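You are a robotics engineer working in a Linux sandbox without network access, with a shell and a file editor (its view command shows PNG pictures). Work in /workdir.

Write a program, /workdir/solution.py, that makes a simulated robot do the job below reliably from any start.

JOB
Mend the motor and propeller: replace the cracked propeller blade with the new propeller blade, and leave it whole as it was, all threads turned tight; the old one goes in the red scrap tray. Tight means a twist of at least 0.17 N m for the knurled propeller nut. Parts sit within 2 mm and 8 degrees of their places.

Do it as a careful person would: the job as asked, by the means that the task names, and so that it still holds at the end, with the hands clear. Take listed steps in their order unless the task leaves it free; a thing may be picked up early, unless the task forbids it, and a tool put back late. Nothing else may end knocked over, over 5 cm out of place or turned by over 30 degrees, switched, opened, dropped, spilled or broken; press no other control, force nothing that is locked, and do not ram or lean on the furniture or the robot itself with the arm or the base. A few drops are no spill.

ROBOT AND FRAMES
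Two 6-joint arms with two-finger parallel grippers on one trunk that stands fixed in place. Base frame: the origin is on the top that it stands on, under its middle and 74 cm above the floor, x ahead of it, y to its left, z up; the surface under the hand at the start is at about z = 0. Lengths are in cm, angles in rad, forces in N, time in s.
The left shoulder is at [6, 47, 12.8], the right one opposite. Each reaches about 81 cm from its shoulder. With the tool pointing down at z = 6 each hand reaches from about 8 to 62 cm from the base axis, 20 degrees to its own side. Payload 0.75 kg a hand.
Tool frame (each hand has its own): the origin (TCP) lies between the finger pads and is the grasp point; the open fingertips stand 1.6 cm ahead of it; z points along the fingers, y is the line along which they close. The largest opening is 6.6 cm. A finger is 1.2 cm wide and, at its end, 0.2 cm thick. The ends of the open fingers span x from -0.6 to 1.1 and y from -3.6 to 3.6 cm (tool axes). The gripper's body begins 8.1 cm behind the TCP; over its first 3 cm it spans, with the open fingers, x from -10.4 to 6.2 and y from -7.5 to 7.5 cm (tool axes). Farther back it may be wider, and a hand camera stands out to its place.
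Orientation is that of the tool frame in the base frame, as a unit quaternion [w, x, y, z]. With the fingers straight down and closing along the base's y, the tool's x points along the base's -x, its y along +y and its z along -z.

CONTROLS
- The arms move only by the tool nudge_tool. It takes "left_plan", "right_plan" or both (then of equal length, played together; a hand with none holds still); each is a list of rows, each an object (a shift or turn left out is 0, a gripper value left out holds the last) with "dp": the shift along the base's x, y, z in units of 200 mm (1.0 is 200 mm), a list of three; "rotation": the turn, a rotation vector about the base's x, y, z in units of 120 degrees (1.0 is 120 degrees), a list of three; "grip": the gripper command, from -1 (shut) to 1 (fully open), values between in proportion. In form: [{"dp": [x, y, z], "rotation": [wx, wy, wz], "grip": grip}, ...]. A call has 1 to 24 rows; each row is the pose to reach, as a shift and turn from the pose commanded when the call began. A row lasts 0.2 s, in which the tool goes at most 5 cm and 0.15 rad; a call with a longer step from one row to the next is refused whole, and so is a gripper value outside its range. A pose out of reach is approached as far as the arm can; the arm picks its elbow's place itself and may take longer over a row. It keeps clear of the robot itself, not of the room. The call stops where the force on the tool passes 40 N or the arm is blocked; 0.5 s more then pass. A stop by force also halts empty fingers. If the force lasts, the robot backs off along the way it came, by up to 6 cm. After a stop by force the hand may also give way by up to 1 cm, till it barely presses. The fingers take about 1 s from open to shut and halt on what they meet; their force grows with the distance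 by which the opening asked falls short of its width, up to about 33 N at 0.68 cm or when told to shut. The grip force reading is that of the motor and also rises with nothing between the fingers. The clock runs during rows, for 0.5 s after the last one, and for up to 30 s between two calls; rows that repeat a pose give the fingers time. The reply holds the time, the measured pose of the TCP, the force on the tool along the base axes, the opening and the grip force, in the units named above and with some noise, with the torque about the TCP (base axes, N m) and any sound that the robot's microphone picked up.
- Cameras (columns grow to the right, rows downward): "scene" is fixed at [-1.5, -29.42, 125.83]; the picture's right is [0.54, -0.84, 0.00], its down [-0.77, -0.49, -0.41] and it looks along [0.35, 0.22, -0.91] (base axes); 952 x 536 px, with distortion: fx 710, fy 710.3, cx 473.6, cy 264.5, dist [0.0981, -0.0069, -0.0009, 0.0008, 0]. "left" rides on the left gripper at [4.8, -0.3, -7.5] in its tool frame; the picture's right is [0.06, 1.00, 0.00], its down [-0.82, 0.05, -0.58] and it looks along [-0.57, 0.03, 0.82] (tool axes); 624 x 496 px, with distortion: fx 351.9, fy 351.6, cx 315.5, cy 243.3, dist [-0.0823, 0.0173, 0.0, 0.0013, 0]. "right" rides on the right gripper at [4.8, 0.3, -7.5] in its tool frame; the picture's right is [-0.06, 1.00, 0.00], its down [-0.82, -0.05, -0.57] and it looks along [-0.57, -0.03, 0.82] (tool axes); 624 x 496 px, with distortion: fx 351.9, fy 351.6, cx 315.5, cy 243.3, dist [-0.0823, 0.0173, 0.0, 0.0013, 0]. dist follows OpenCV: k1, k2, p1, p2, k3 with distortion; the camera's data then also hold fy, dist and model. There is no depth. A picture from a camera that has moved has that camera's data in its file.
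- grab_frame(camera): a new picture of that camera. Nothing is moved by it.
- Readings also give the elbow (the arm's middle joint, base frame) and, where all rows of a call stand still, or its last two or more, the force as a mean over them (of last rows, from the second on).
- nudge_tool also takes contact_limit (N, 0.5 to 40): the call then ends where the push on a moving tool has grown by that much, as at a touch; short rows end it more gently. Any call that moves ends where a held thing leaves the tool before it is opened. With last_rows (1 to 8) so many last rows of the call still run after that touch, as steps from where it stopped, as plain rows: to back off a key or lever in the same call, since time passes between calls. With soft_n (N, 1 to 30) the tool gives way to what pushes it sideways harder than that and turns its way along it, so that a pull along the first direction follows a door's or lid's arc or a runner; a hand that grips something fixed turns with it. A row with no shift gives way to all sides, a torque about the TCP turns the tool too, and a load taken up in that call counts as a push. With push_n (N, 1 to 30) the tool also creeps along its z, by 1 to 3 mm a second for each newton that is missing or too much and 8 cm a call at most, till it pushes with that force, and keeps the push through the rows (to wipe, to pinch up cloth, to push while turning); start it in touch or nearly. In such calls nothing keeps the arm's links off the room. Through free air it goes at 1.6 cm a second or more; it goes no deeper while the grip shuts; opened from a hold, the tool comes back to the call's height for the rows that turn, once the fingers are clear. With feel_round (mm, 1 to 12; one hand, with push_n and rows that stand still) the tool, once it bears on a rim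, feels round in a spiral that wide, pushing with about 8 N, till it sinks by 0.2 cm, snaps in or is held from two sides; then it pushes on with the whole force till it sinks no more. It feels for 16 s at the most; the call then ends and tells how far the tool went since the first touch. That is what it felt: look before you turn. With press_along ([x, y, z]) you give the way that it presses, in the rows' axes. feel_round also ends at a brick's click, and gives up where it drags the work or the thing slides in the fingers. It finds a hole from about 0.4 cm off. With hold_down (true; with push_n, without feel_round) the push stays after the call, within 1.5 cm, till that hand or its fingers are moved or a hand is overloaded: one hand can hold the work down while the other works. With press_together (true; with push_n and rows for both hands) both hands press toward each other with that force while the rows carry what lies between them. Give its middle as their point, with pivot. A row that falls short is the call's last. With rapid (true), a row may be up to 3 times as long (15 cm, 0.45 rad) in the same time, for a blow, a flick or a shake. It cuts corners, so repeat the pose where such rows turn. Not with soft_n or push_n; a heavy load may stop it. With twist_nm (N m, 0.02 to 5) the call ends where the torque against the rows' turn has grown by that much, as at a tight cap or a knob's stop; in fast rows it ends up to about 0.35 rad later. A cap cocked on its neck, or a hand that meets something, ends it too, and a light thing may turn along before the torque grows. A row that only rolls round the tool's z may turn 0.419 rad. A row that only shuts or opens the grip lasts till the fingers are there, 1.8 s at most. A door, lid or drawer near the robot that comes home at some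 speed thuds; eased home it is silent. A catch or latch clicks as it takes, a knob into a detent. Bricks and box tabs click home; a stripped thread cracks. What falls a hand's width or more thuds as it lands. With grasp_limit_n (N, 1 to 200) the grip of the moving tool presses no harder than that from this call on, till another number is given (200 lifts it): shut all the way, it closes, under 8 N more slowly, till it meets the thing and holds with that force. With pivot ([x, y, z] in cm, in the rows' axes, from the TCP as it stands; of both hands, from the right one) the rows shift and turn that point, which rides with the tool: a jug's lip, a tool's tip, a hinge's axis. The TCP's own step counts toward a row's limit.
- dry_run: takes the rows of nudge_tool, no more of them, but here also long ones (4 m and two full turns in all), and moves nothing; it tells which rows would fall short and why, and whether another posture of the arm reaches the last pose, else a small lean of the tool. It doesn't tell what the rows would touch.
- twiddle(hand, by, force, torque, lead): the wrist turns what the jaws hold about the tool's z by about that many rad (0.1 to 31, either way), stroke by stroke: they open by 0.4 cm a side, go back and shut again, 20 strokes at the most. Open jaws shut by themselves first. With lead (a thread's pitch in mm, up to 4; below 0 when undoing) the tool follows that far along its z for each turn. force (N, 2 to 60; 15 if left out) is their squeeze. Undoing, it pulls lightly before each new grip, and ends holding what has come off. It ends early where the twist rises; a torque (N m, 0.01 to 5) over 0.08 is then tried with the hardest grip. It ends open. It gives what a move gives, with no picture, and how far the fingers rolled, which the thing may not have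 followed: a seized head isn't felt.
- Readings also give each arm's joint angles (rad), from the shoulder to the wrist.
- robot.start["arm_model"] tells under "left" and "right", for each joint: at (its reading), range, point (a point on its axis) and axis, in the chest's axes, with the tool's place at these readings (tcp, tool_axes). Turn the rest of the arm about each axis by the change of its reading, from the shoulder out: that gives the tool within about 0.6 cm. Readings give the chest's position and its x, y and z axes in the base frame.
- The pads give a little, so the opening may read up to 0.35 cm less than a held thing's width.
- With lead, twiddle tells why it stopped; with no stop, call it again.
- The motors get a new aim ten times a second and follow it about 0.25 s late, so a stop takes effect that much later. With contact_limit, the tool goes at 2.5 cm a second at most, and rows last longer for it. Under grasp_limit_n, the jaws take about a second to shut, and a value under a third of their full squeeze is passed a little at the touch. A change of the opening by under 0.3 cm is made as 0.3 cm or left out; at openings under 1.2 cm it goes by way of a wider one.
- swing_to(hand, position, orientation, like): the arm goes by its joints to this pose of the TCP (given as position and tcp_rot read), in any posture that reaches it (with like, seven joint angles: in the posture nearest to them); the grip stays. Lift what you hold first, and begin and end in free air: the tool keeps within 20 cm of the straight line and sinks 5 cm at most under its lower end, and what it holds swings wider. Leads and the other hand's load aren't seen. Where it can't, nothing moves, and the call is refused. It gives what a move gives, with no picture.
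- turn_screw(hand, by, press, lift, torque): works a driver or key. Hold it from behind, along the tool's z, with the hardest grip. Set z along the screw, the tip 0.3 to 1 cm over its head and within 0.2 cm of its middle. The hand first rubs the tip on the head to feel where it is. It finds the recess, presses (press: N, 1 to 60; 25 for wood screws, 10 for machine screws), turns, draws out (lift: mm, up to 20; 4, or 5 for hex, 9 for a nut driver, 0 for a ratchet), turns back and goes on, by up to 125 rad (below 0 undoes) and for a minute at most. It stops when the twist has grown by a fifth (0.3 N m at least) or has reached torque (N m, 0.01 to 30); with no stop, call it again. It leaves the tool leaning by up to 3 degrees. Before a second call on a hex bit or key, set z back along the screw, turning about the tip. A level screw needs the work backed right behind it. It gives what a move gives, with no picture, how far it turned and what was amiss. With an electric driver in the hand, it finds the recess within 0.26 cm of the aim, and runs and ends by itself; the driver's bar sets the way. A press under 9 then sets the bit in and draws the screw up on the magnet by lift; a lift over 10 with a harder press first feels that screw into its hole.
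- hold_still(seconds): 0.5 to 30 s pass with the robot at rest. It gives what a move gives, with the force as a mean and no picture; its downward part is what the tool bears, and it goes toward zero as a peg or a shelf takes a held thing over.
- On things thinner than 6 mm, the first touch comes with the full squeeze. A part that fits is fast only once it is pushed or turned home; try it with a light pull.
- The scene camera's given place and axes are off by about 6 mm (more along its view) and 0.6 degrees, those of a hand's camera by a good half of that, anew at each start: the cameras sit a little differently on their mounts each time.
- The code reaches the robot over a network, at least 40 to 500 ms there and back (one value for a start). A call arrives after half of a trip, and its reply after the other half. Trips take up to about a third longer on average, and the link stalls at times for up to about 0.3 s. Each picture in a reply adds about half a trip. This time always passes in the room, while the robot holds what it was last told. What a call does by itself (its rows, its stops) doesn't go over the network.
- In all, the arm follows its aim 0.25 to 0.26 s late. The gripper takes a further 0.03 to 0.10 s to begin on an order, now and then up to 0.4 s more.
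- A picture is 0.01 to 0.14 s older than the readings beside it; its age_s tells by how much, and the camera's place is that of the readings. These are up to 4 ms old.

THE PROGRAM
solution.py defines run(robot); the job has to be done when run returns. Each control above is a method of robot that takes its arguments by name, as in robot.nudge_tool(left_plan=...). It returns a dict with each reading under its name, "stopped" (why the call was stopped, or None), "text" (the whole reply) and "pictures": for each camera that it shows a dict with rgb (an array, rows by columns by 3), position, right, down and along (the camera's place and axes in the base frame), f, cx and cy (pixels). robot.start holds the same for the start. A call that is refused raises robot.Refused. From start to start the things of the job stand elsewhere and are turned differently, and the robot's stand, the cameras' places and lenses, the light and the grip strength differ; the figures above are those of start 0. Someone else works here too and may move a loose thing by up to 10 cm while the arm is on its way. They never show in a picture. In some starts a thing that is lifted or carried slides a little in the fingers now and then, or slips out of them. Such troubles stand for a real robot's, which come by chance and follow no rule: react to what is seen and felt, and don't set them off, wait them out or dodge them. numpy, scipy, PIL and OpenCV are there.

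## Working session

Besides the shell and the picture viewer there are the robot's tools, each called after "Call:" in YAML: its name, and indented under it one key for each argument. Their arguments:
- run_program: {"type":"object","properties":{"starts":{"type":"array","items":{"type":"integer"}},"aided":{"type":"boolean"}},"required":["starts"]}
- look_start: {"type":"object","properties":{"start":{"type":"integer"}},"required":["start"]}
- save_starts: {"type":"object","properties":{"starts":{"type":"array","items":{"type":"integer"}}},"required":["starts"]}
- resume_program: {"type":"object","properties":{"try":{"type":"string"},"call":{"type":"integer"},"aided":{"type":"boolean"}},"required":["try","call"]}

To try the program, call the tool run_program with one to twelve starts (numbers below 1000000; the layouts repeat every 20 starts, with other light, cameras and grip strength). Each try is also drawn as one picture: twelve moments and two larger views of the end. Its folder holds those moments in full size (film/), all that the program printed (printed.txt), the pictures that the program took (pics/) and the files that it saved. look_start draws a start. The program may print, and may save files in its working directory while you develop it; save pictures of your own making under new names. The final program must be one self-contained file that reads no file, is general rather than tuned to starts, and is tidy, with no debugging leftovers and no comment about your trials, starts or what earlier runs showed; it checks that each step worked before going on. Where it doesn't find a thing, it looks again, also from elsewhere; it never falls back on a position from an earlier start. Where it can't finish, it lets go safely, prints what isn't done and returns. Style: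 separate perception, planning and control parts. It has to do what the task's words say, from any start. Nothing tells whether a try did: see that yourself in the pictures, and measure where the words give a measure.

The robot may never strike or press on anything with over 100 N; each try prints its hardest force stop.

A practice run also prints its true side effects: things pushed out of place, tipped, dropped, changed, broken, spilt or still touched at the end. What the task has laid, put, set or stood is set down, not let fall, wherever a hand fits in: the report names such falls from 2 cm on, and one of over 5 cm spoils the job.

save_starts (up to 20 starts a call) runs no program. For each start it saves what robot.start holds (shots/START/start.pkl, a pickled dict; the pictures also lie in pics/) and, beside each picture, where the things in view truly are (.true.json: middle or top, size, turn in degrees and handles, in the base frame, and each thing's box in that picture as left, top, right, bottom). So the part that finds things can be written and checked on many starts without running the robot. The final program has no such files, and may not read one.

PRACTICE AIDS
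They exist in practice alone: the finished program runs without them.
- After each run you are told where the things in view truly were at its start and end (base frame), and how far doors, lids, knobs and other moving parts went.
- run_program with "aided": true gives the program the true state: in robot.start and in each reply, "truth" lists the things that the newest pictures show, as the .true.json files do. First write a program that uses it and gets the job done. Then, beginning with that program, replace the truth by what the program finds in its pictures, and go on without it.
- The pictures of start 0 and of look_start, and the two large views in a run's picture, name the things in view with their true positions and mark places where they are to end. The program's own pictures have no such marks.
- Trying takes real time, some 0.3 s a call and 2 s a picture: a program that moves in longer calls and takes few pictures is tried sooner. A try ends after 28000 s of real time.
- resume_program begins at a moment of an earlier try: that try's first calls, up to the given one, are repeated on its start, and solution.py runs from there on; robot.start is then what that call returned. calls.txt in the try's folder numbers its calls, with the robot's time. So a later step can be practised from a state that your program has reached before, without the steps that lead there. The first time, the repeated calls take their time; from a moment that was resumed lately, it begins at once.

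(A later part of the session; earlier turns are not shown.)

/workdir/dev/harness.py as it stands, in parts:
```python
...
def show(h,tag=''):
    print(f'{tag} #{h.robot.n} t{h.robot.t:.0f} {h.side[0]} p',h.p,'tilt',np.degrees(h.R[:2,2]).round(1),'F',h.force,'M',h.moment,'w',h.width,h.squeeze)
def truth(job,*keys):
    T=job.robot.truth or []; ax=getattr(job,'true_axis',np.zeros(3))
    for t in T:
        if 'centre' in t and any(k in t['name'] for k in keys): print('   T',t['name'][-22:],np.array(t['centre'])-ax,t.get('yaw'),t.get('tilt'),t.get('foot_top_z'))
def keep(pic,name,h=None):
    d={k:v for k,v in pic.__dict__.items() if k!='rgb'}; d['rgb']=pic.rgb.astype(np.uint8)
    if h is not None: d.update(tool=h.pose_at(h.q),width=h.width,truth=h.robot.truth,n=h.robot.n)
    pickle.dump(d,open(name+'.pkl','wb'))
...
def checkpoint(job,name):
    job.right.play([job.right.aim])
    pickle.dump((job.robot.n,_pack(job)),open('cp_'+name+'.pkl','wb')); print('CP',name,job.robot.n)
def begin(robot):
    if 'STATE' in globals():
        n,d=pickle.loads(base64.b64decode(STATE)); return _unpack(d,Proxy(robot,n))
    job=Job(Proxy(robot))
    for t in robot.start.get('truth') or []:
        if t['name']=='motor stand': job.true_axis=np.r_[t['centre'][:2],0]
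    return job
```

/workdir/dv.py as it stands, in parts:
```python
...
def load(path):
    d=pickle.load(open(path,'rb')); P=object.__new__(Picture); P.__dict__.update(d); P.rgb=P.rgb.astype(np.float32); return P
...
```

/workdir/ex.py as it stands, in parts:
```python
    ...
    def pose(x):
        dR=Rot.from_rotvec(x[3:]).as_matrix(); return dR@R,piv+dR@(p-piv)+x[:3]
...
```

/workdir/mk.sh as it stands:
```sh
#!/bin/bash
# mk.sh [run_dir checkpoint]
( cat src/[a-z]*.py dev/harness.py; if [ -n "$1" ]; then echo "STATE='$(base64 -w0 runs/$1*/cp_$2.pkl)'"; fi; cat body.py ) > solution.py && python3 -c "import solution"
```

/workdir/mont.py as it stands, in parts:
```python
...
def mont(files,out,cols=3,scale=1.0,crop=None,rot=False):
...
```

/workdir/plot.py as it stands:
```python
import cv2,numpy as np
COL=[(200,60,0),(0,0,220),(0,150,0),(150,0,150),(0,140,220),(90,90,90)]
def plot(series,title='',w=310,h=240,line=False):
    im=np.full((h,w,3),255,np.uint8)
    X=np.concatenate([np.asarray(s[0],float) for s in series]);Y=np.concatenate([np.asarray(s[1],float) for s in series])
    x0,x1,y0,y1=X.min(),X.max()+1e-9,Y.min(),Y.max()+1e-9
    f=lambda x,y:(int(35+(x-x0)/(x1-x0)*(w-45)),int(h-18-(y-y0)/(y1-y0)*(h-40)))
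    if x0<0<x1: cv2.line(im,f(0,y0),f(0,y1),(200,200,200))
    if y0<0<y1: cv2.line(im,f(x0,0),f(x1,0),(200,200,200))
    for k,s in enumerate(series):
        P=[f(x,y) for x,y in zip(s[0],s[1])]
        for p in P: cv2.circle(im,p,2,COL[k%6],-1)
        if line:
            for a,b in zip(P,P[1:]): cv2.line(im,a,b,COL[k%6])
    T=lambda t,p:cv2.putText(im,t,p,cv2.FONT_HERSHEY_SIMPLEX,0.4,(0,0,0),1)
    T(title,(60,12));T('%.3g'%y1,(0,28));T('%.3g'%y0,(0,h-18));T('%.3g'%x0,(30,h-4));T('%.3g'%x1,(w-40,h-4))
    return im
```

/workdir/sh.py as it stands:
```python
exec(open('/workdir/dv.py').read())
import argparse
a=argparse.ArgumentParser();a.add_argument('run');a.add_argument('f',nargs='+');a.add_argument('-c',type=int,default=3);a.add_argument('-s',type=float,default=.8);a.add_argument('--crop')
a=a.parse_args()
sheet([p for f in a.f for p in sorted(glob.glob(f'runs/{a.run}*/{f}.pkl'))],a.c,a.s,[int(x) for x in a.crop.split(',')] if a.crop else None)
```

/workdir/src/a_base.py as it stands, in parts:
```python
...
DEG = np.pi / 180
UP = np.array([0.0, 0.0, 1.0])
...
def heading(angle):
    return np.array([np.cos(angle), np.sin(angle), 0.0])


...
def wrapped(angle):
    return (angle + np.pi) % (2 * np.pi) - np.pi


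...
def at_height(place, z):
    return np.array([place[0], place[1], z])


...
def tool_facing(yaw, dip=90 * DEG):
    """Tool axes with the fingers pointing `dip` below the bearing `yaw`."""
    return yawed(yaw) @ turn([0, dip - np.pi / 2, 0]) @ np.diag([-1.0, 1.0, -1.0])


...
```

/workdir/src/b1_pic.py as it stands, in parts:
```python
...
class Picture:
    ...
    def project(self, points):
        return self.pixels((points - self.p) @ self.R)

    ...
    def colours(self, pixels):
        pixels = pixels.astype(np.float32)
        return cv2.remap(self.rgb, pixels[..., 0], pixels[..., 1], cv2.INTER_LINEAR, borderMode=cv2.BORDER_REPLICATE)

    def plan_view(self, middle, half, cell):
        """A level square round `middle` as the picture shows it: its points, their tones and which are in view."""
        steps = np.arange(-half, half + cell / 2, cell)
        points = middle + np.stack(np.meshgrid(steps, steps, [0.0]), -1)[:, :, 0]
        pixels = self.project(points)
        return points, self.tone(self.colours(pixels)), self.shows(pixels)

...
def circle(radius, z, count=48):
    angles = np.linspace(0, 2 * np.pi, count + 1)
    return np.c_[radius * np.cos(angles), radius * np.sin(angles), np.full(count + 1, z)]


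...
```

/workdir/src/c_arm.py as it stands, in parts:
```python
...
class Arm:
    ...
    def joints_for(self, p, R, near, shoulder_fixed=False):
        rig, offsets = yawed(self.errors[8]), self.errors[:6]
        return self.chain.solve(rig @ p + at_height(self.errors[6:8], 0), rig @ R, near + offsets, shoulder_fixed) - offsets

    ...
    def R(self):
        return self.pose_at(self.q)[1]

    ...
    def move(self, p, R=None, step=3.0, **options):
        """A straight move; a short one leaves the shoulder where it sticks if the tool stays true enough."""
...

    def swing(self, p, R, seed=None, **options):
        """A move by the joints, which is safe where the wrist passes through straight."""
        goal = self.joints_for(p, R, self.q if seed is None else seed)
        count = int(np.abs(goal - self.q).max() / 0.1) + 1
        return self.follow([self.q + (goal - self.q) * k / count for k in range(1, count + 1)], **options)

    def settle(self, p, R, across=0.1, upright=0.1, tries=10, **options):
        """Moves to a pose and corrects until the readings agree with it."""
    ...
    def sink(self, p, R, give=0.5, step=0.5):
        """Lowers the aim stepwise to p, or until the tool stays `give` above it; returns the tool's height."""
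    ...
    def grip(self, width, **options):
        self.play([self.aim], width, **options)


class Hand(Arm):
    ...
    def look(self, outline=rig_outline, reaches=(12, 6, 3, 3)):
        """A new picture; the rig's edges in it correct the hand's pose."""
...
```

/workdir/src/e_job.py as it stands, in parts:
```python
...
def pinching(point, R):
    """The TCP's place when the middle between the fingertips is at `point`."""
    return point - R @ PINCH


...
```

Call:
resume_program:
  try: "018_start0"
  call: 164
  aided: true

```text
start 0: the program ran to its end; ended at 295 s after 110 calls; force stops 0; side effects: motor bell is still touched; picture: runs/019_start0/film.png
truly, at the start (base frame, cm): black cross mount middle [33.0, -1.5, 4.8], turned -90.0 degrees; red motor bell middle [33.0, -1.5, 8.8], turned -90.0 degrees; silver drive collar middle [33.0, -1.5, 8.2], turned -90.0 degrees; grey propeller hub middle [33.0, -1.5, 9.2], turned 180.0 degrees; propeller blade middle [41.5, 16.4, 1.5], turned -90.0 degrees; propeller blade middle [36.1, -6.8, 9.3], turned -60.0 degrees; propeller blade middle [36.1, 3.8, 9.3], turned 60.0 degrees; blue hub plate middle [33.0, -1.5, 10.1], turned -90.0 degrees; white spinner back plate middle [33.0, -1.5, 10.9], turned -90.0 degrees; orange spinner middle [33.0, -1.5, 13.3], turned -90.0 degrees; cracked propeller blade middle [26.9, -1.5, 9.3], turned -180.0 degrees; red scrap tray top [45.5, -20.5, 1.6], turned 90.0 degrees; motor stand middle [33.0, -1.5, 3.0], turned -90.0 degrees; red scrap tray middle [45.5, -20.5, 2.3], turned -90.0 degrees; motor building board middle [37.0, -1.5, 0.6], turned -90.0 degrees; blue club t-shirt middle [30.0, -48.2, 5.3], its own corners (two of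 the hem, then the upper outer ends) [[42.1, -46.1, 5.5], [41.7, -52.6, 5.0], [33.0, -55.3, 5.1], [33.5, -41.0, 5.3]], the middle of its top edge [42.6, -48.2, 4.9], 27% lying open
truly, at the end (base frame, cm): black cross mount middle [33.0, -1.6, 4.8], turned -90.0 degrees; copper wound stator middle [33.0, -1.6, 5.6], turned -91.0 degrees; red motor bell middle [33.0, -1.7, 8.8], turned -92.0 degrees; silver drive collar middle [33.0, -1.7, 8.2], turned -92.0 degrees; grey propeller hub middle [33.0, -1.8, 9.2], turned 178.0 degrees; propeller blade middle [41.6, 16.3, 1.5], turned -91.0 degrees; propeller blade middle [35.9, -7.2, 9.0], turned -62.0 degrees; propeller blade middle [36.3, 3.4, 9.1], turned 58.0 degrees; blue hub plate middle [31.1, -17.3, 1.6], turned -150.0 degrees; white spinner back plate middle [23.5, -16.3, 1.7], turned -152.0 degrees; brass washer middle [34.9, -25.3, 1.5], turned -154.0 degrees; knurled propeller nut middle [30.2, -25.5, 1.8], turned -79.0 degrees; orange spinner middle [23.4, -25.6, 3.7], turned -150.0 degrees; cracked propeller blade middle [26.9, -1.7, 9.2], turned 180.0 degrees; red scrap tray top [45.5, -20.5, 1.6], turned 90.0 degrees; motor stand middle [33.0, -1.6, 3.0], turned -90.0 degrees
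   T knurled propeller nut [ 0.2  0.  15.2] -20.0 0 [14.6, 15.7]
sunk #177 t204 r p [ -2.7  -24.01   3.11] tilt [0.5 0.5] F [-7.3 -5.9 19.9] M [-0.2  0.1  0. ] w 2.34 33.0
   T knurled propeller nut [ -2.8 -24.    1.8] -79.0 0 [1.2, 2.3]
at True #190 t214 r p [ 0.32  0.22 13.12] tilt [0.1 0.3] F [4.1 5.7 0.1] M [ 0.11 -0.01 -0.06] w 3.34 0.1
grip #191 t215 r p [ 0.23  0.25 13.17] tilt [0.2 0.4] F [ 0.5  1.4 -0.1] M [ 0.17 -0.05 -0.03] w 1.6 32.8
   T brass washer [-0.1 -0.2 15.5] -91.0 0 [15.2, 15.8]
sunk #205 t229 r p [  2.42 -23.84   2.76] tilt [0.4 0.4] F [-5.1 -1.4 19.9] M [-0.18  0.24  0.15] w 1.59 33.0
   T brass washer [  1.9 -23.8   1.5] -154.0 0 [1.2, 1.8]
at True #218 t240 r p [ 0.38  0.13 12.01] tilt [0.1 0.1] F [ 7.3 10.3  2.6] M [-0.13  0.16  0.02] w 6.57 0.0
grip #219 t241 r p [ 0.2   0.19 11.98] tilt [0.1 0.2] F [ 1.   2.8 -0.2] M [ 0.13 -0.12  0.02] w 4.88 32.9
   T blue hub plate [ 0.  -0.2 10.2] -92.0 0 [9.9, 10.6]
   T ite spinner back plate [-0.1 -0.3 15.6] -91.0 0 [15.1, 16.1]
sunk #234 t256 r p [ -9.2  -14.86   2.77] tilt [0.  0.1] F [-2.3 -3.3 24.3] M [-0.94  0.31  0.  ] w 4.88 33.2
   T blue hub plate [ 0.  -0.2 10.2] -92.0 0 [9.9, 10.6]
   T ite spinner back plate [ -9.5 -14.8   1.7] -152.0 0 [1.2, 2.1]
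at True #247 t267 r p [ 0.33  0.23 11.69] tilt [-0.  0.] F [-1.1 -0.1 -0.1] M [ 0.1   0.   -0.01] w 5.98 0.1
grip #248 t268 r p [ 0.29  0.27 11.7 ] tilt [-0.  0.] F [-1.1 -1.1 -0.5] M [ 0.13 -0.02 -0.01] w 4.28 33.3
   T blue hub plate [ 0.1 -0.3 15.1] -90.0 1 [14.8, 15.5]
   T ite spinner back plate [ -9.5 -14.8   1.7] -152.0 0 [1.2, 2.1]
sunk #261 t281 r p [ -1.69 -15.91   2.82] tilt [0.5 0.8] F [ 1.1  0.9 10.3] M [-0.42  0.27 -0.06] w 4.28 33.0
   T blue hub plate [ -1.9 -15.8   1.6] -150.0 0 [1.2, 1.9]
   T ite spinner back plate [ -9.5 -14.8   1.7] -152.0 0 [1.2, 2.1]
   T grey propeller hub [ 0.  -0.3  9.2] 178.0 1 [8.6, 9.9]
   T propeller blade [ 8.6 17.8  1.5] -91.0 5 [0.8, 2.2]
   T propeller blade [ 2.9 -5.7  9. ] -62.0 5 [8.1, 9.9]
   T propeller blade [3.3 4.9 9.1] 58.0 4 [8.4, 9.9]
   T blue hub plate [ -1.9 -15.8   1.6] -150.0 0 [1.2, 1.9]
   T racked propeller blade [-6.1 -0.2  9.2] 180.0 4 [8.4, 9.9]
CP hub 274
```

```bash
cd /workdir; python3 sh.py 019 washer_hover washer_up white_hover white_up blue_hover blue_up hub_w hub_b blue_p8 -c 3 -s 0.8
```

```text
(no output)
```

View /workdir/tmp/m.png

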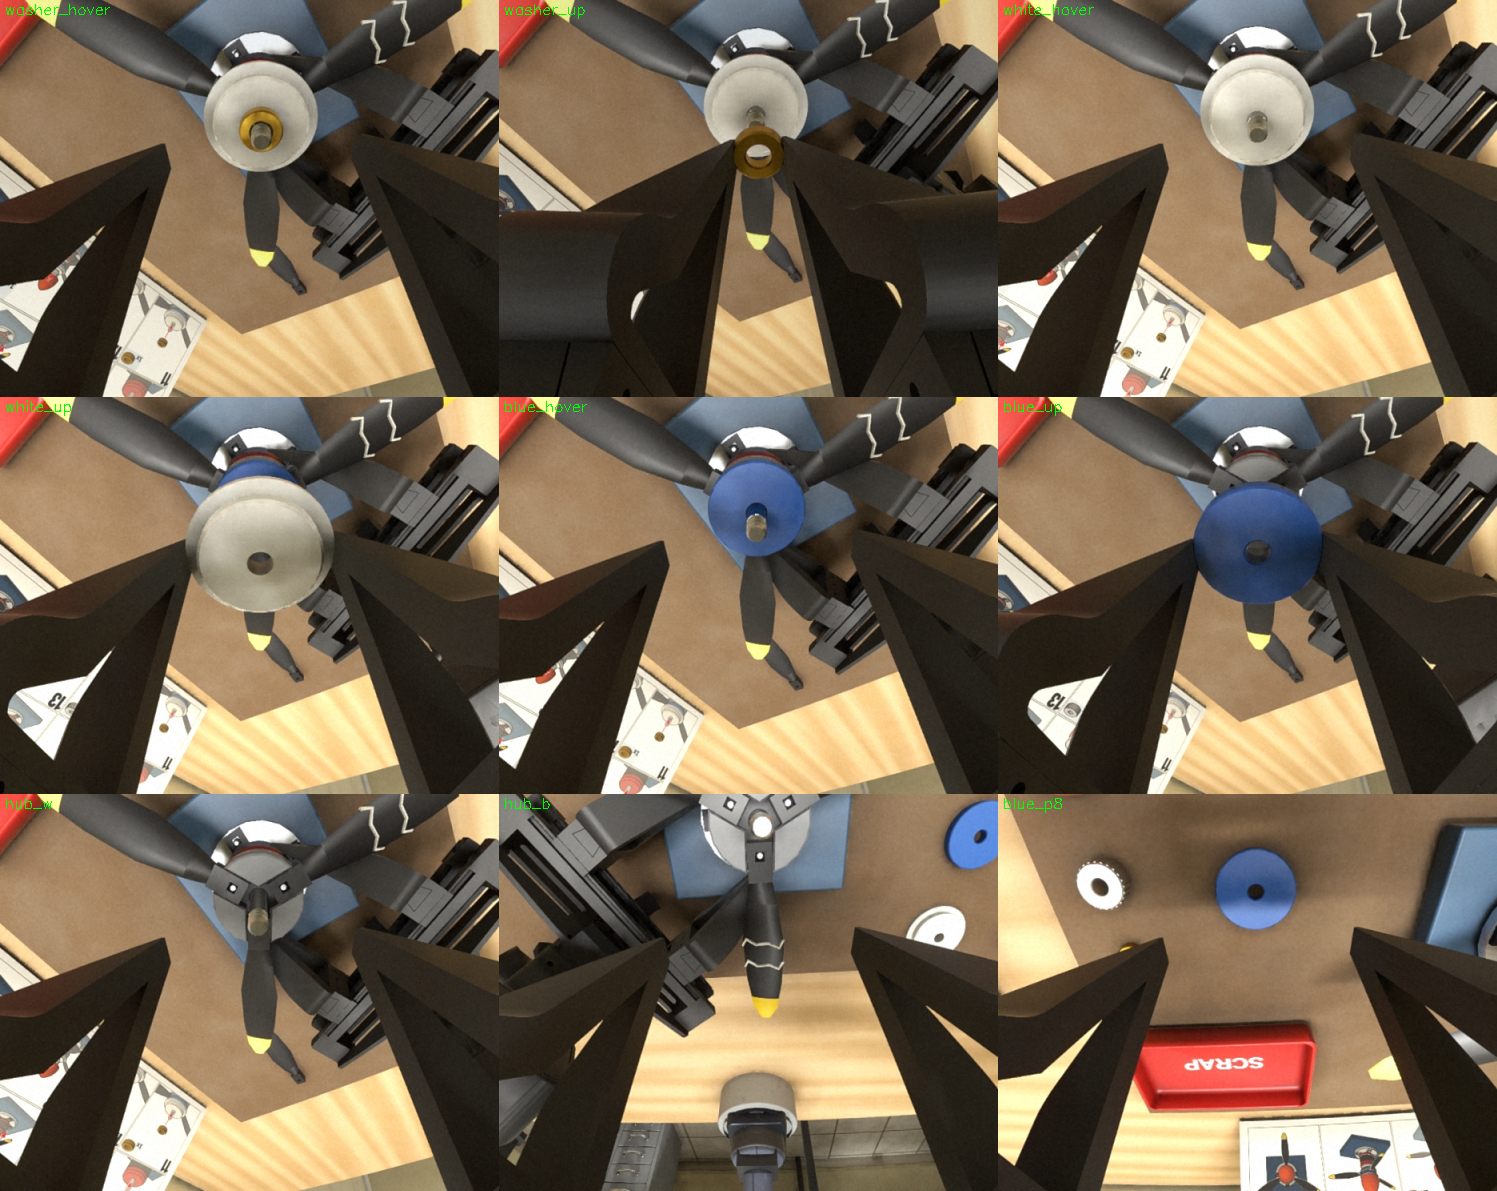

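```bash
cd /workdir; python3 - <<'E'
exec(open('/workdir/dv.py').read())
ims=[]
for n,c in (('washer_hover',(326,155)),('washer_up',(324,175)),('white_hover',(324,150)),('hub_w',(322,130)),('hub_b',(326,70)),('nut_up',(324,175)),('nut_p4',(324,140)),('washer_p4',(324,140))):
    P=load(f'runs/019_start0/{n}.pkl'); im=P.rgb[max(c[1]-70,0):c[1]+70,c[0]-65:c[0]+65,::-1]
    ims.append((255*(im/255)**0.75).astype(np.uint8))
mont(ims,'tmp/m.png',4,3)
E
```

```text
(no output)
```

View /workdir/tmp/m.png

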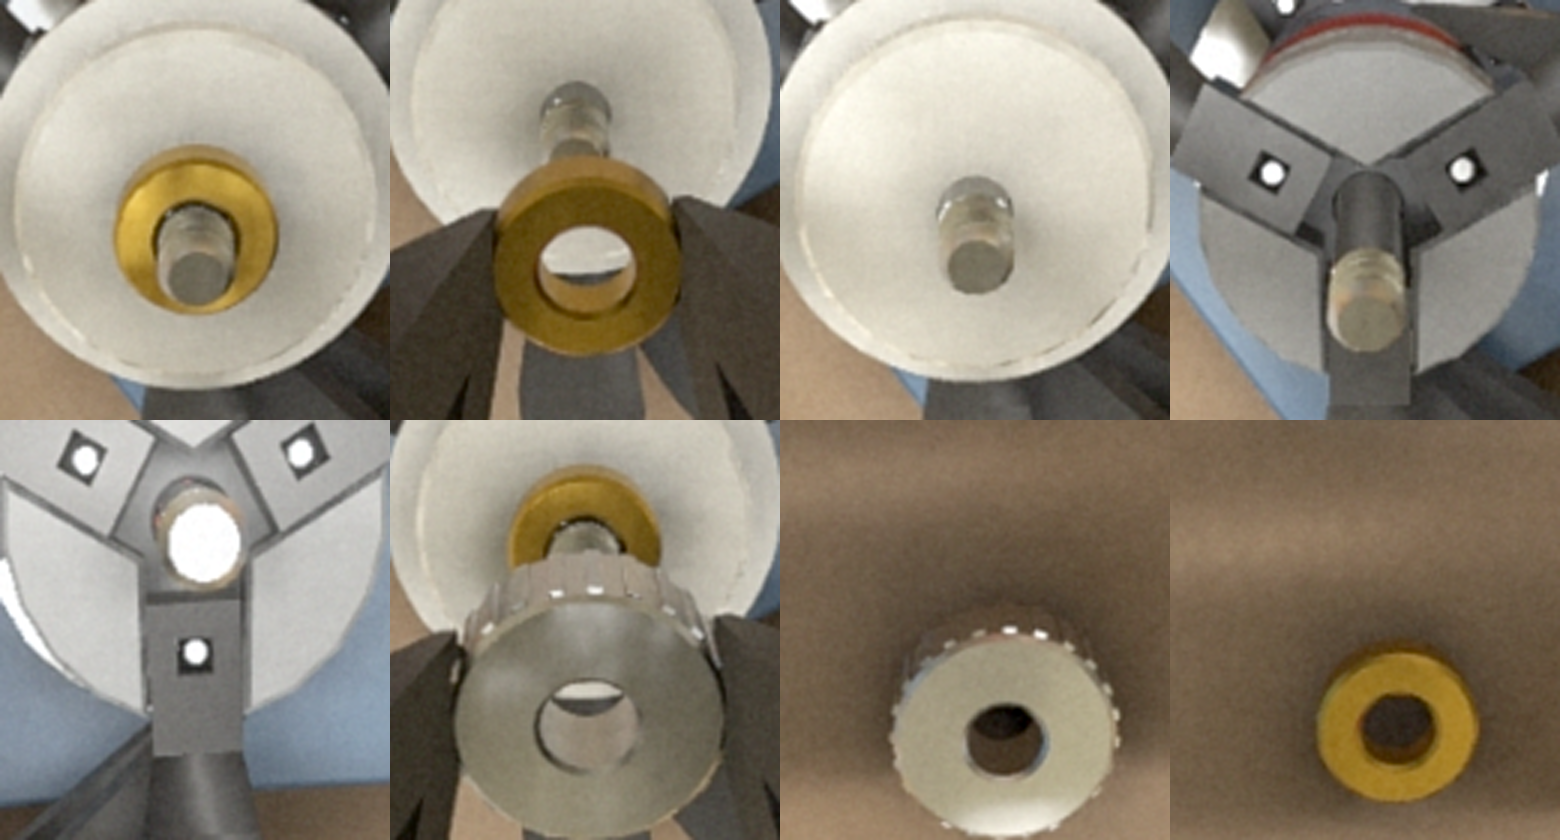

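```bash
cd /workdir; cat >> dv.py <<'E'
def planimg(P,mid,half,k=100,gamma=0.7,grid=0.5):
    pts,_,_=P.plan_view(np.array(mid,float),half,1/k); im=P.colours(P.project(pts))[::-1,:,::-1]; im=np.ascontiguousarray((255*(im/255)**gamma).astype(np.uint8))
    n=im.shape[0]
    for g in np.arange(-20,20,grid):
        for h in np.arange(-20,20,grid):
            x=(g-mid[0]+half)*k;y=n-1-(h-mid[1]+half)*k
            if 0<=x<n and 0<=y<n: cv2.circle(im,(int(round(x)),int(round(y))),2 if g%1==0 and h%1==0 else 1,(0,0,255) if g==0 or h==0 else (0,255,0),-1)
    return im
E
python3 - <<'E'
exec(open('/workdir/dv.py').read())
P=load('runs/019_start0/hub_b.pkl'); print(P.p)
a=planimg(P,[-1.5,0,9.85],3,110); b=planimg(P,[-7,0,9.1],5.5,60)
mont([a,b],'tmp/m.png',2)
E
```

```text
[ 0.8   0.07 23.3 ]
```

View /workdir/tmp/m.png

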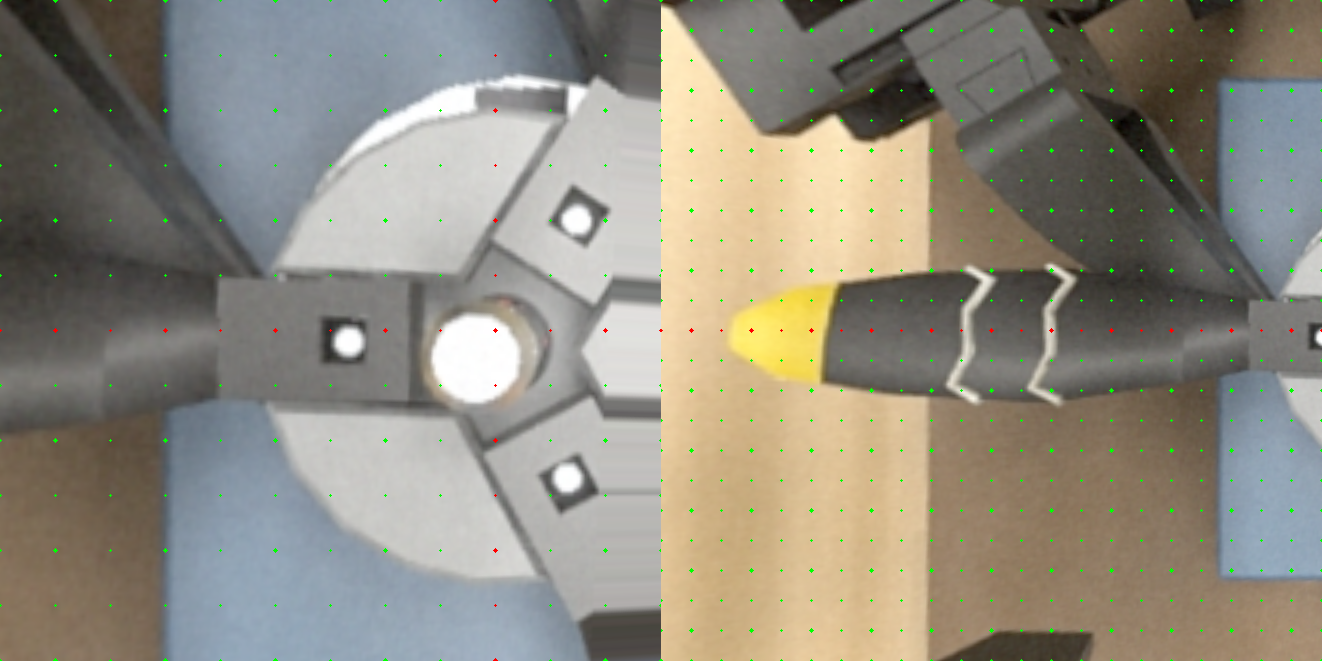

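```bash
cd /workdir; cat > body.py <<'E'
def run(robot):
    job=begin(robot); L,R=job.left,job.right
    B=tool_facing(np.pi); g=np.array([-3.2,-0.11,0])
    R.settle(pinching(at_height(g,11),B),B,width=3.2); keep(R.look(),'c0',R)
    print(R.settle(pinching(at_height(g,8.9),B),B)); keep(R.look(),'c1',R)
    R.grip(0); show(R,'grip'); keep(R.look(),'c2',R); truth(job,'blade','hub')
    for z in (9.4,9.9,10.6,14.5):
        R.move(pinching(at_height(g,z),B),B,step=0.4); show(R,'up')
    keep(R.look(),'c3',R); truth(job,'blade','hub')
    T=tool_facing(90*DEG); c=np.array([12.5,-19-2.9,0])
    R.move(pinching(np.array([-6,-10,15]),B),B); R.swing(pinching(at_height(c,14),T),T); keep(R.look(),'c4',R)
    R.settle(pinching(at_height(c,4),T),T,across=0.2,upright=0.3); keep(R.look(),'c5',R)
    R.sink(pinching(at_height(c,0),T),T,give=0.4,step=0.4); show(R,'sunk'); R.grip(3.2)
    R.move(pinching(at_height(c,10),T),T); keep(R.look(),'c6',R); truth(job,'cracked')
    R.move(pinching(at_height(c,15),T),T,width=6.6)
    R.swing(pinching(np.array([-3,0,14.5]),B),B); keep(R.look(),'s0',R)
    R.settle(pinching(np.array([-5,0,11]),B),B); keep(R.look(),'s1',R)
    R.move(pinching(np.array([-5,0,15]),B),B)
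    V=tool_facing(0); R.swing(pinching(np.array([-1,0,14.5]),V),V);  keep(R.look(),'s2',R)
    R.move(pinching(np.array([-3,0,10.5]),V),V);  keep(R.look(),'s3',R)
    R.move(pinching(np.array([-3,0,15]),V),V)
    checkpoint(job,'empty')
E
./mk.sh 019 hub
```

```text
(no output)
```

Call:
resume_program:
  try: "019_start0"
  call: 274
  aided: true

```text
start 0: the program ran to its end; ended at 363 s after 58 calls; force stops 0; side effects: motor bell is still touched; picture: runs/020_start0/film.png
truly, at the start (base frame, cm): black cross mount middle [33.0, -1.5, 4.8], turned -90.0 degrees; red motor bell middle [33.0, -1.5, 8.8], turned -90.0 degrees; silver drive collar middle [33.0, -1.5, 8.2], turned -90.0 degrees; grey propeller hub middle [33.0, -1.5, 9.2], turned 180.0 degrees; propeller blade middle [41.5, 16.4, 1.5], turned -90.0 degrees; propeller blade middle [36.1, -6.8, 9.3], turned -60.0 degrees; propeller blade middle [36.1, 3.8, 9.3], turned 60.0 degrees; blue hub plate middle [33.0, -1.5, 10.1], turned -90.0 degrees; white spinner back plate middle [33.0, -1.5, 10.9], turned -90.0 degrees; orange spinner middle [33.0, -1.5, 13.3], turned -90.0 degrees; cracked propeller blade middle [26.9, -1.5, 9.3], turned -180.0 degrees; red scrap tray top [45.5, -20.5, 1.6], turned 90.0 degrees; motor stand middle [33.0, -1.5, 3.0], turned -90.0 degrees; red scrap tray middle [45.5, -20.5, 2.3], turned -90.0 degrees; motor building board middle [37.0, -1.5, 0.6], turned -90.0 degrees; blue club t-shirt middle [30.0, -48.2, 5.3], its own corners (two of the hem, then the upper outer ends) [[42.1, -46.1, 5.5], [41.7, -52.6, 5.0], [33.0, -55.3, 5.1], [33.5, -41.0, 5.3]], the middle of its top edge [42.6, -48.2, 4.9], 27% lying open
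truly, at the end (base frame, cm): black cross mount middle [33.0, -1.6, 4.8], turned -90.0 degrees; copper wound stator middle [33.1, -1.6, 5.6], turned -91.0 degrees; red motor bell middle [33.1, -1.8, 8.8], turned -92.0 degrees; silver drive collar middle [33.1, -1.8, 8.2], turned -94.0 degrees; grey propeller hub middle [33.1, -1.8, 9.2], turned 176.0 degrees; propeller blade middle [41.6, 16.3, 1.5], turned -92.0 degrees; propeller blade middle [35.7, -7.4, 8.8], turned -66.0 degrees; propeller blade middle [36.7, 3.2, 9.3], turned 55.0 degrees; blue hub plate middle [31.1, -17.3, 1.6], turned -150.0 degrees; white spinner back plate middle [23.5, -16.3, 1.7], turned -152.0 degrees; brass washer middle [34.9, -25.3, 1.5], turned -154.0 degrees; knurled propeller nut middle [30.2, -25.5, 1.8], turned -79.0 degrees; orange spinner middle [23.4, -25.6, 3.7], turned -150.0 degrees; cracked propeller blade middle [27.0, -1.6, 9.3], turned 178.0 degrees; red scrap tray top [44.3, -20.7, 1.6], turned 89.0 degrees; motor stand middle [33.0, -1.6, 3.0], turned -90.0 degrees
False
grip #292 t312 r p [-3.39 -0.13 11.02] tilt [0.5 0.6] F [ 0.2 -9.2 18.5] M [ 1.89  0.53 -0.06] w 1.09 32.5
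   T grey propeller hub [ 0.  -0.3  9.2] 179.0 1 [8.6, 9.8]
   T propeller blade [ 8.6 17.8  1.5] -92.0 5 [0.8, 2.2]
   T propeller blade [ 3.  -5.6  9. ] -61.0 5 [8.2, 9.9]
   T propeller blade [3.2 5.  9.2] 58.0 4 [8.4, 9.9]
   T blue hub plate [ -1.9 -15.8   1.6] -150.0 0 [1.2, 1.9]
   T racked propeller blade [-6.1  0.   9.2] 176.0 4 [8.4, 9.9]
up #294 t312 r p [-3.4  -0.16 11.03] tilt [0.4 0.6] F [ 2.4 -6.   8.5] M [ 1.63  0.4  -0.13] w 1.08 33.2
up #295 t313 r p [-3.4  -0.22 11.11] tilt [ 0.3 -0. ] F [ 1.9 -7.8  5. ] M [ 1.6   0.35 -0.07] w 1.06 33.1
up #296 t315 r p [-3.34 -0.3  11.23] tilt [-0.1 -0.9] F [ 0.8 -6.1 -0.2] M [1.17 0.07 0.11] w 1.06 33.4
  STOP 297 stopped in row 4 (right hand): the held thing left the tool; the commanded pose is now the measured one
up #297 t316 r p [-3.88 -0.47 11.62] tilt [-0.4 -2.1] F [3.2 5.8 3.2] M [0.02 0.14 0.03] w 0.0 25.3
   T grey propeller hub [ 0.1 -0.4  9.2] 176.0 3 [8.5, 10.0]
   T propeller blade [ 8.6 17.8  1.5] -92.0 5 [0.8, 2.2]
   T propeller blade [ 2.6 -5.9  8.8] -65.0 8 [7.7, 9.9]
   T propeller blade [3.4 4.7 9.3] 57.0 5 [8.5, 10.0]
   T blue hub plate [ -1.9 -15.8   1.6] -150.0 0 [1.2, 1.9]
   T racked propeller blade [-6.1 -0.1  9.3] 177.0 5 [8.6, 10.0]
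sunk #313 t332 r p [ 12.43 -21.78   3.08] tilt [ 0.2 -0.5] F [-1.9 -0.3 11. ] M [-0.14  0.17  0.04] w 0.0 25.4
   T racked propeller blade [-6.1 -0.1  9.3] 178.0 5 [8.5, 10.0]
CP empty 332
```

```bash
cd /workdir; python3 sh.py 020 c2 c3 c6 s0 s1 s3 -c 3 -s 0.8
```

```text
(no output)
```

View /workdir/tmp/m.png

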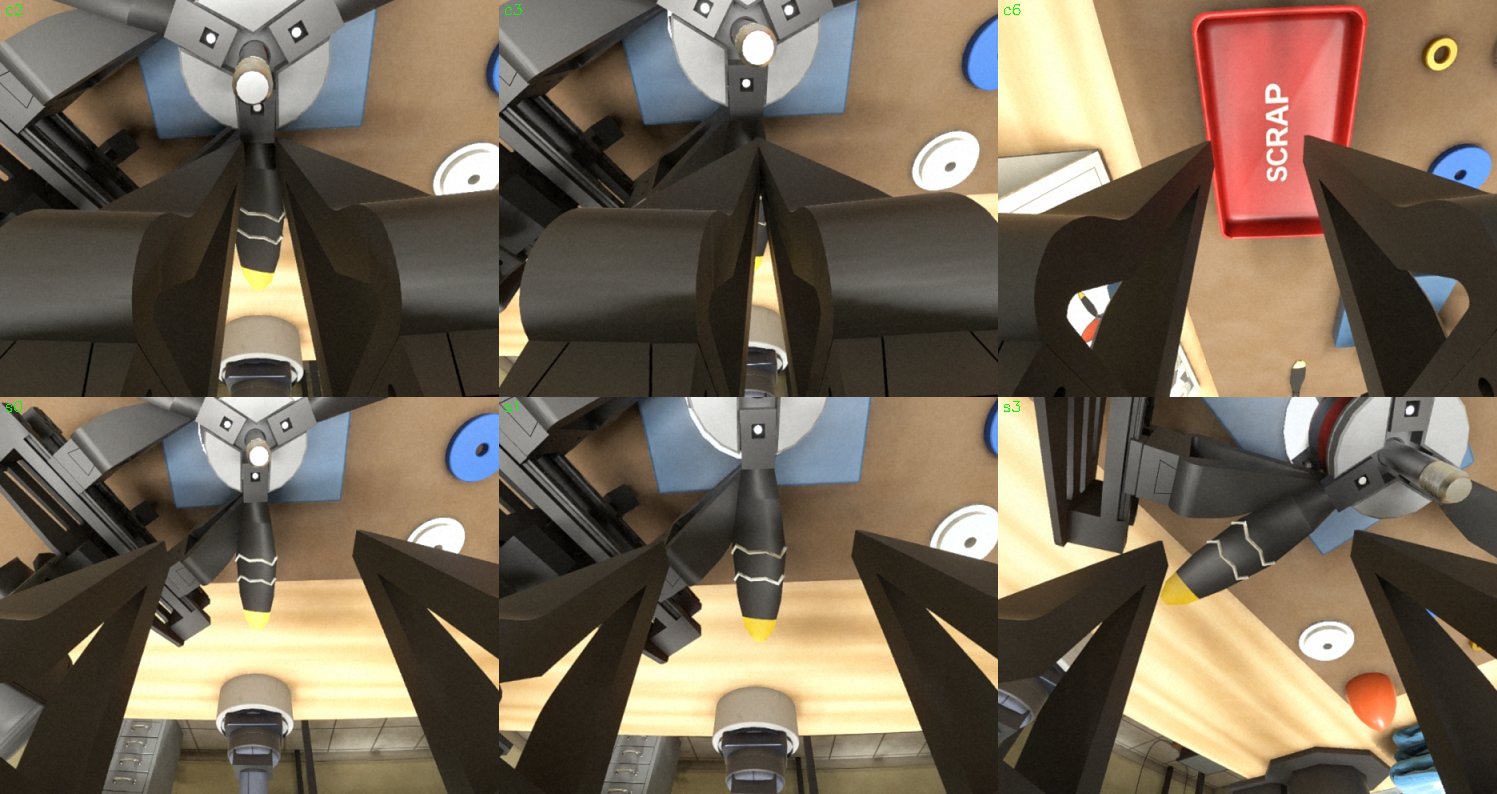

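```bash
cd /workdir; python3 - <<'E'
s=open('src/c_arm.py').read()
s=s.replace("""        goal = self.joints_for(p, R, self.q if seed is None else seed)
""","""        goal = self.joints_for(p, R, self.q)
        goal[5] = wrapped(goal[5])
""").replace("def swing(self, p, R, seed=None, **options)","def swing(self, p, R, **options)")
open('src/c_arm.py','w').write(s)
E
cat > body.py <<'E'
def run(robot):
    job=begin(robot); L,R=job.left,job.right
    side=120*DEG; pose = lambda out, z, dip: (out * heading(side) + z * UP, tool_facing(side - np.pi, dip * DEG))
    R.move(pinching(np.array([-3.5,-3,17]),R.R))
    L.grip(5.8); L.move(*pose(4,6.6,12)); L.move(*pose(8,7.5,12)); L.swing(*pose(10,16,55)); L.swing(np.array([2,24,20]),tool_facing(-90*DEG),width=6.6)
    B=tool_facing(np.pi); g=np.array([-2.8,-0.11,0])
    R.move(pinching(at_height(g,14),B),B,width=2.8); R.look(); truth(job,'blade','hub','bell')
    R.settle(pinching(at_height(g,11),B),B); keep(R.look(),'c0',R)
    print(R.settle(pinching(at_height(g,8.8),B),B)); keep(R.look(),'c1',R)
    R.grip(0); show(R,'grip'); keep(R.look(),'c2',R); truth(job,'blade','hub')
    for z in (9.3,9.8,10.6,14.5):
        R.move(pinching(at_height(g,z),B),B,step=0.4); show(R,'up')
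    keep(R.look(),'c3',R); truth(job,'blade','hub')
    T=tool_facing(90*DEG); c=np.array([12.5,-19-3.3,0])
    R.move(pinching(np.array([-6,-10,15]),B),B); R.swing(pinching(at_height(c,14),T),T); keep(R.look(),'c4',R); truth(job,'tray')
    R.settle(pinching(at_height(c,4),T),T,across=0.2,upright=0.3); keep(R.look(),'c5',R)
    R.sink(pinching(at_height(c,0),T),T,give=0.4,step=0.4); show(R,'sunk'); R.grip(3.2)
    R.move(pinching(at_height(c,10),T),T); keep(R.look(),'c6',R); truth(job,'cracked','tray')
    R.move(pinching(at_height(c,15),T),T,width=6.6)
    R.swing(pinching(np.array([-3,0,14.5]),B),B); keep(R.look(),'s0',R)
    R.settle(pinching(np.array([-3,0,11]),B),B); keep(R.look(),'s1',R)
    R.move(pinching(np.array([-3,0,15]),B),B)
    V=tool_facing(0); R.swing(pinching(np.array([-1,0,14.5]),V),V);  keep(R.look(),'s2',R)
    R.move(pinching(np.array([-4,0,9.5]),V),V);  keep(R.look(),'s3',R)
    R.move(pinching(np.array([-4,0,15]),V),V)
    checkpoint(job,'empty')
E
./mk.sh 019 hub
```

```text
(no output)
```

Call:
resume_program:
  try: "019_start0"
  call: 274
  aided: true

```text
start 0: the program ran to its end; ended at 350 s after 48 calls; force stops 0; side effects: none; picture: runs/021_start0/film.png
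truly, at the start (base frame, cm): black cross mount middle [33.0, -1.5, 4.8], turned -90.0 degrees; red motor bell middle [33.0, -1.5, 8.8], turned -90.0 degrees; silver drive collar middle [33.0, -1.5, 8.2], turned -90.0 degrees; grey propeller hub middle [33.0, -1.5, 9.2], turned 180.0 degrees; propeller blade middle [41.5, 16.4, 1.5], turned -90.0 degrees; propeller blade middle [36.1, -6.8, 9.3], turned -60.0 degrees; propeller blade middle [36.1, 3.8, 9.3], turned 60.0 degrees; blue hub plate middle [33.0, -1.5, 10.1], turned -90.0 degrees; white spinner back plate middle [33.0, -1.5, 10.9], turned -90.0 degrees; orange spinner middle [33.0, -1.5, 13.3], turned -90.0 degrees; cracked propeller blade middle [26.9, -1.5, 9.3], turned -180.0 degrees; red scrap tray top [45.5, -20.5, 1.6], turned 90.0 degrees; motor stand middle [33.0, -1.5, 3.0], turned -90.0 degrees; red scrap tray middle [45.5, -20.5, 2.3], turned -90.0 degrees; motor building board middle [37.0, -1.5, 0.6], turned -90.0 degrees; blue club t-shirt middle [30.0, -48.2, 5.3], its own corners (two of the hem, then the upper outer ends) [[42.1, -46.1, 5.5], [41.7, -52.6, 5.0], [33.0, -55.3, 5.1], [33.5, -41.0, 5.3]], the middle of its top edge [42.6, -48.2, 4.9], 27% lying open
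truly, at the end (base frame, cm): black cross mount middle [33.0, -1.6, 4.8], turned -90.0 degrees; copper wound stator middle [33.0, -1.6, 5.6], turned -91.0 degrees; red motor bell middle [33.0, -1.7, 8.8], turned -92.0 degrees; silver drive collar middle [33.0, -1.7, 8.2], turned -89.0 degrees; grey propeller hub middle [45.7, -26.5, 3.8], turned 87.0 degrees; propeller blade middle [41.6, 16.3, 1.5], turned -92.0 degrees; propeller blade middle [40.2, -29.0, 4.3], turned -155.0 degrees; propeller blade middle [50.9, -29.6, 4.4], turned -31.0 degrees; blue hub plate middle [31.1, -17.3, 1.6], turned -150.0 degrees; white spinner back plate middle [23.5, -16.3, 1.7], turned -152.0 degrees; brass washer middle [34.9, -25.3, 1.5], turned -154.0 degrees; knurled propeller nut middle [30.2, -25.5, 1.8], turned -79.0 degrees; orange spinner middle [23.4, -25.6, 3.7], turned -150.0 degrees; cracked propeller blade middle [46.0, -20.4, 2.7], turned 88.0 degrees; red scrap tray top [45.5, -20.6, 1.6], turned 90.0 degrees; motor stand middle [33.0, -1.6, 3.0], turned -90.0 degrees
   T red motor bell [ 0.  -0.2  8.8] -92.0 0 [4.6, 13.0]
   T grey propeller hub [ 0.  -0.2  9.2] -180.0 0 [8.6, 9.8]
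   T propeller blade [ 8.6 17.8  1.5] -91.0 5 [0.8, 2.2]
   T propeller blade [ 3.  -5.6  9.1] -61.0 4 [8.3, 9.9]
   T propeller blade [3.1 5.  9.1] 59.0 4 [8.3, 9.9]
   T blue hub plate [ -1.9 -15.8   1.6] -150.0 0 [1.2, 1.9]
   T racked propeller blade [-6.1 -0.4  9.1] -177.0 4 [8.3, 9.9]
True
grip #288 t311 r p [-3.13 -0.17 10.39] tilt [-0.1 -0.1] F [1.5 0.1 1.5] M [-0.13  0.07  0.03] w 1.24 32.8
   T grey propeller hub [ 0.  -0.2  9.2] -179.0 0 [8.6, 9.8]
   T propeller blade [ 8.6 17.8  1.5] -91.0 5 [0.8, 2.2]
   T propeller blade [ 3.1 -5.5  9.1] -60.0 5 [8.2, 9.9]
   T propeller blade [3.  5.1 9.1] 60.0 5 [8.2, 9.9]
   T blue hub plate [ -1.9 -15.8   1.6] -150.0 0 [1.2, 1.9]
   T racked propeller blade [-6.1 -0.4  9.1] -178.0 4 [8.4, 9.9]
up #290 t312 r p [-3.12 -0.12 10.94] tilt [ 0.  -0.2] F [-3.3 -6.4 -2. ] M [ 0.14 -0.03 -0.01] w 1.24 33.3
up #291 t313 r p [-3.13 -0.16 11.22] tilt [ 0.  -0.3] F [-1.2 -4.  -2.2] M [ 0.03 -0.09  0.  ] w 1.23 33.2
up #292 t314 r p [-3.15 -0.12 11.95] tilt [-0.  -0.5] F [-1.6 -5.3 -2.9] M [ 0.09 -0.07 -0.02] w 1.23 32.7
up #293 t317 r p [-3.1  -0.15 15.95] tilt [-0.3 -0.3] F [ 0.1  0.5 -3.4] M [ 0.12 -0.09  0.  ] w 1.23 32.7
   T grey propeller hub [-0.1 -0.2 14.7] -179.0 1 [14.1, 15.4]
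   T propeller blade [ 8.6 17.8  1.5] -91.0 5 [0.8, 2.2]
   T propeller blade [ 3.  -5.4 14.5] -60.0 6 [13.6, 15.4]
   T propeller blade [ 3.   5.1 14.5] 60.0 5 [13.6, 15.4]
   T blue hub plate [ -1.9 -15.8   1.6] -150.0 0 [1.2, 1.9]
   T racked propeller blade [-6.2 -0.3 14.7] -178.0 3 [14.0, 15.4]
   T red scrap tray [ 12.5 -19.    2.3] -90.0 0 [1.2, 3.4]
sunk #304 t328 r p [ 12.62 -21.81   4.62] tilt [0.5 0.3] F [-1.2  0.3  7.2] M [-0.27  0.06  0.05] w 1.22 32.8
   T racked propeller blade [ 13.  -18.9   2.7] 88.0 11 [1.3, 4.1]
   T red scrap tray [ 12.5 -19.1   2.3] -90.0 0 [1.2, 3.4]
CP empty 322
```

```bash
cd /workdir; python3 sh.py 021 c2 c3 c6 s0 s1 s3 -c 3 -s 0.8
```

```text
(no output)
```

View /workdir/tmp/m.png

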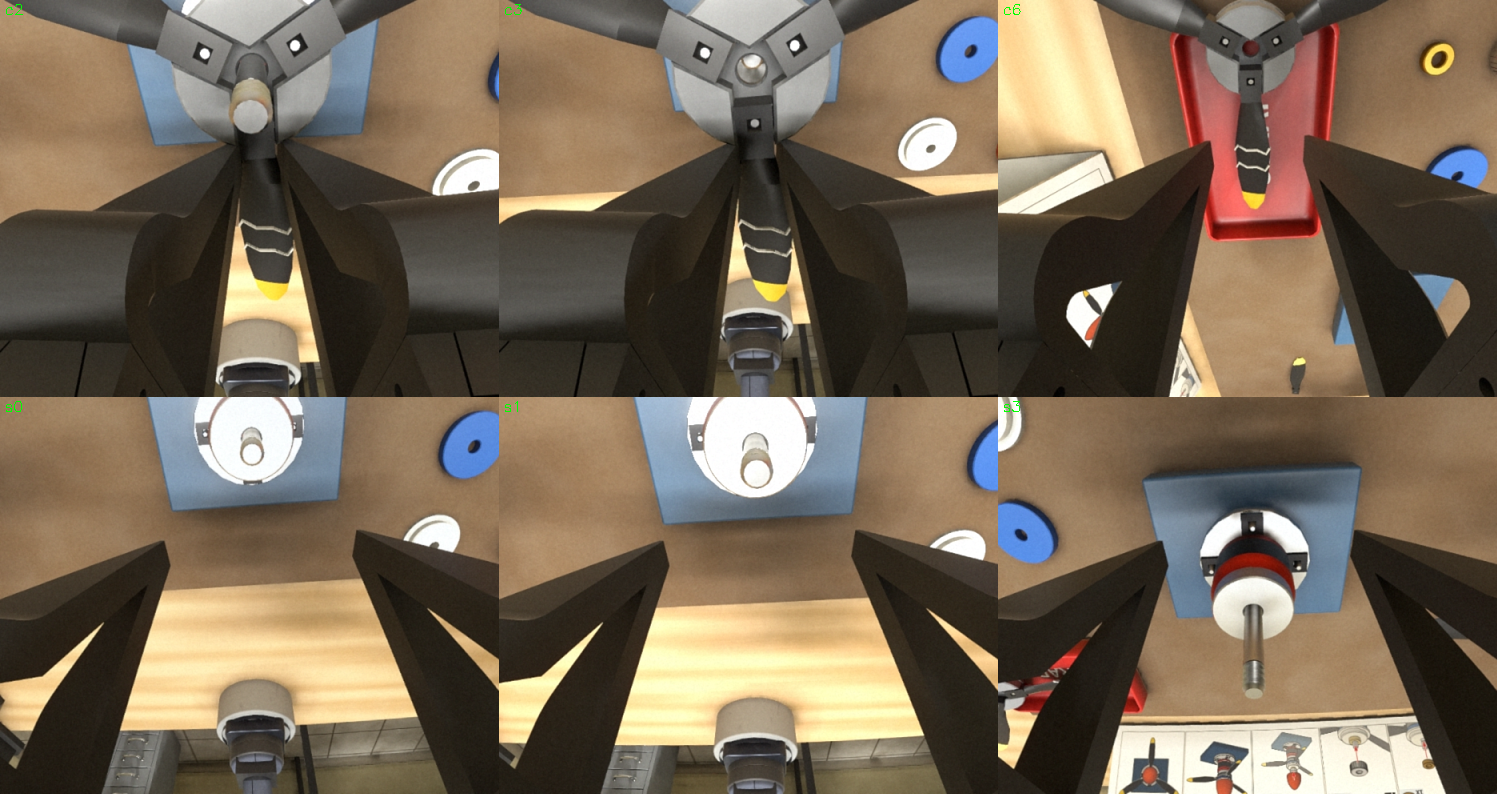

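```bash
cd /workdir; cat > body.py <<'E'
def run(robot):
    job=begin(robot); L,R=job.left,job.right
    side=120*DEG; pose = lambda out, z, dip: (out * heading(side) + z * UP, tool_facing(side - np.pi, dip * DEG))
    R.move(pinching(np.array([-3.5,-3,17]),R.R))
    L.grip(5.8); L.move(*pose(4,6.6,12)); L.move(*pose(8,7.5,12)); L.swing(*pose(10,16,55)); L.swing(np.array([2,24,20]),tool_facing(-90*DEG),width=6.6)
    B=tool_facing(np.pi); g=np.array([-3.15,-0.2,0])
    R.move(pinching(at_height(g,14),B),B,width=2.8); R.look(); checkpoint(job,'free')
    B=tool_facing(np.pi+2*DEG,94*DEG)
    R.settle(pinching(at_height(g,11),B),B); keep(R.look(),'c0',R)
    print(R.settle(pinching(at_height(g,8.75),B),B)); keep(R.look(),'c1',R)
    R.grip(0); show(R,'grip'); keep(R.look(),'c2',R); truth(job,'cracked','hub')
    B=tool_facing(np.pi+2*DEG,88*DEG)
    for z in (8.85,9.2,9.6,10.2,11):
        R.move(pinching(at_height(g,z),B),B,step=0.3); show(R,'up'); keep(R.look(),f'c3_{z}',R); truth(job,'cracked','hub')
    checkpoint(job,'lifted')
E
./mk.sh 019 hub
```

```text
(no output)
```

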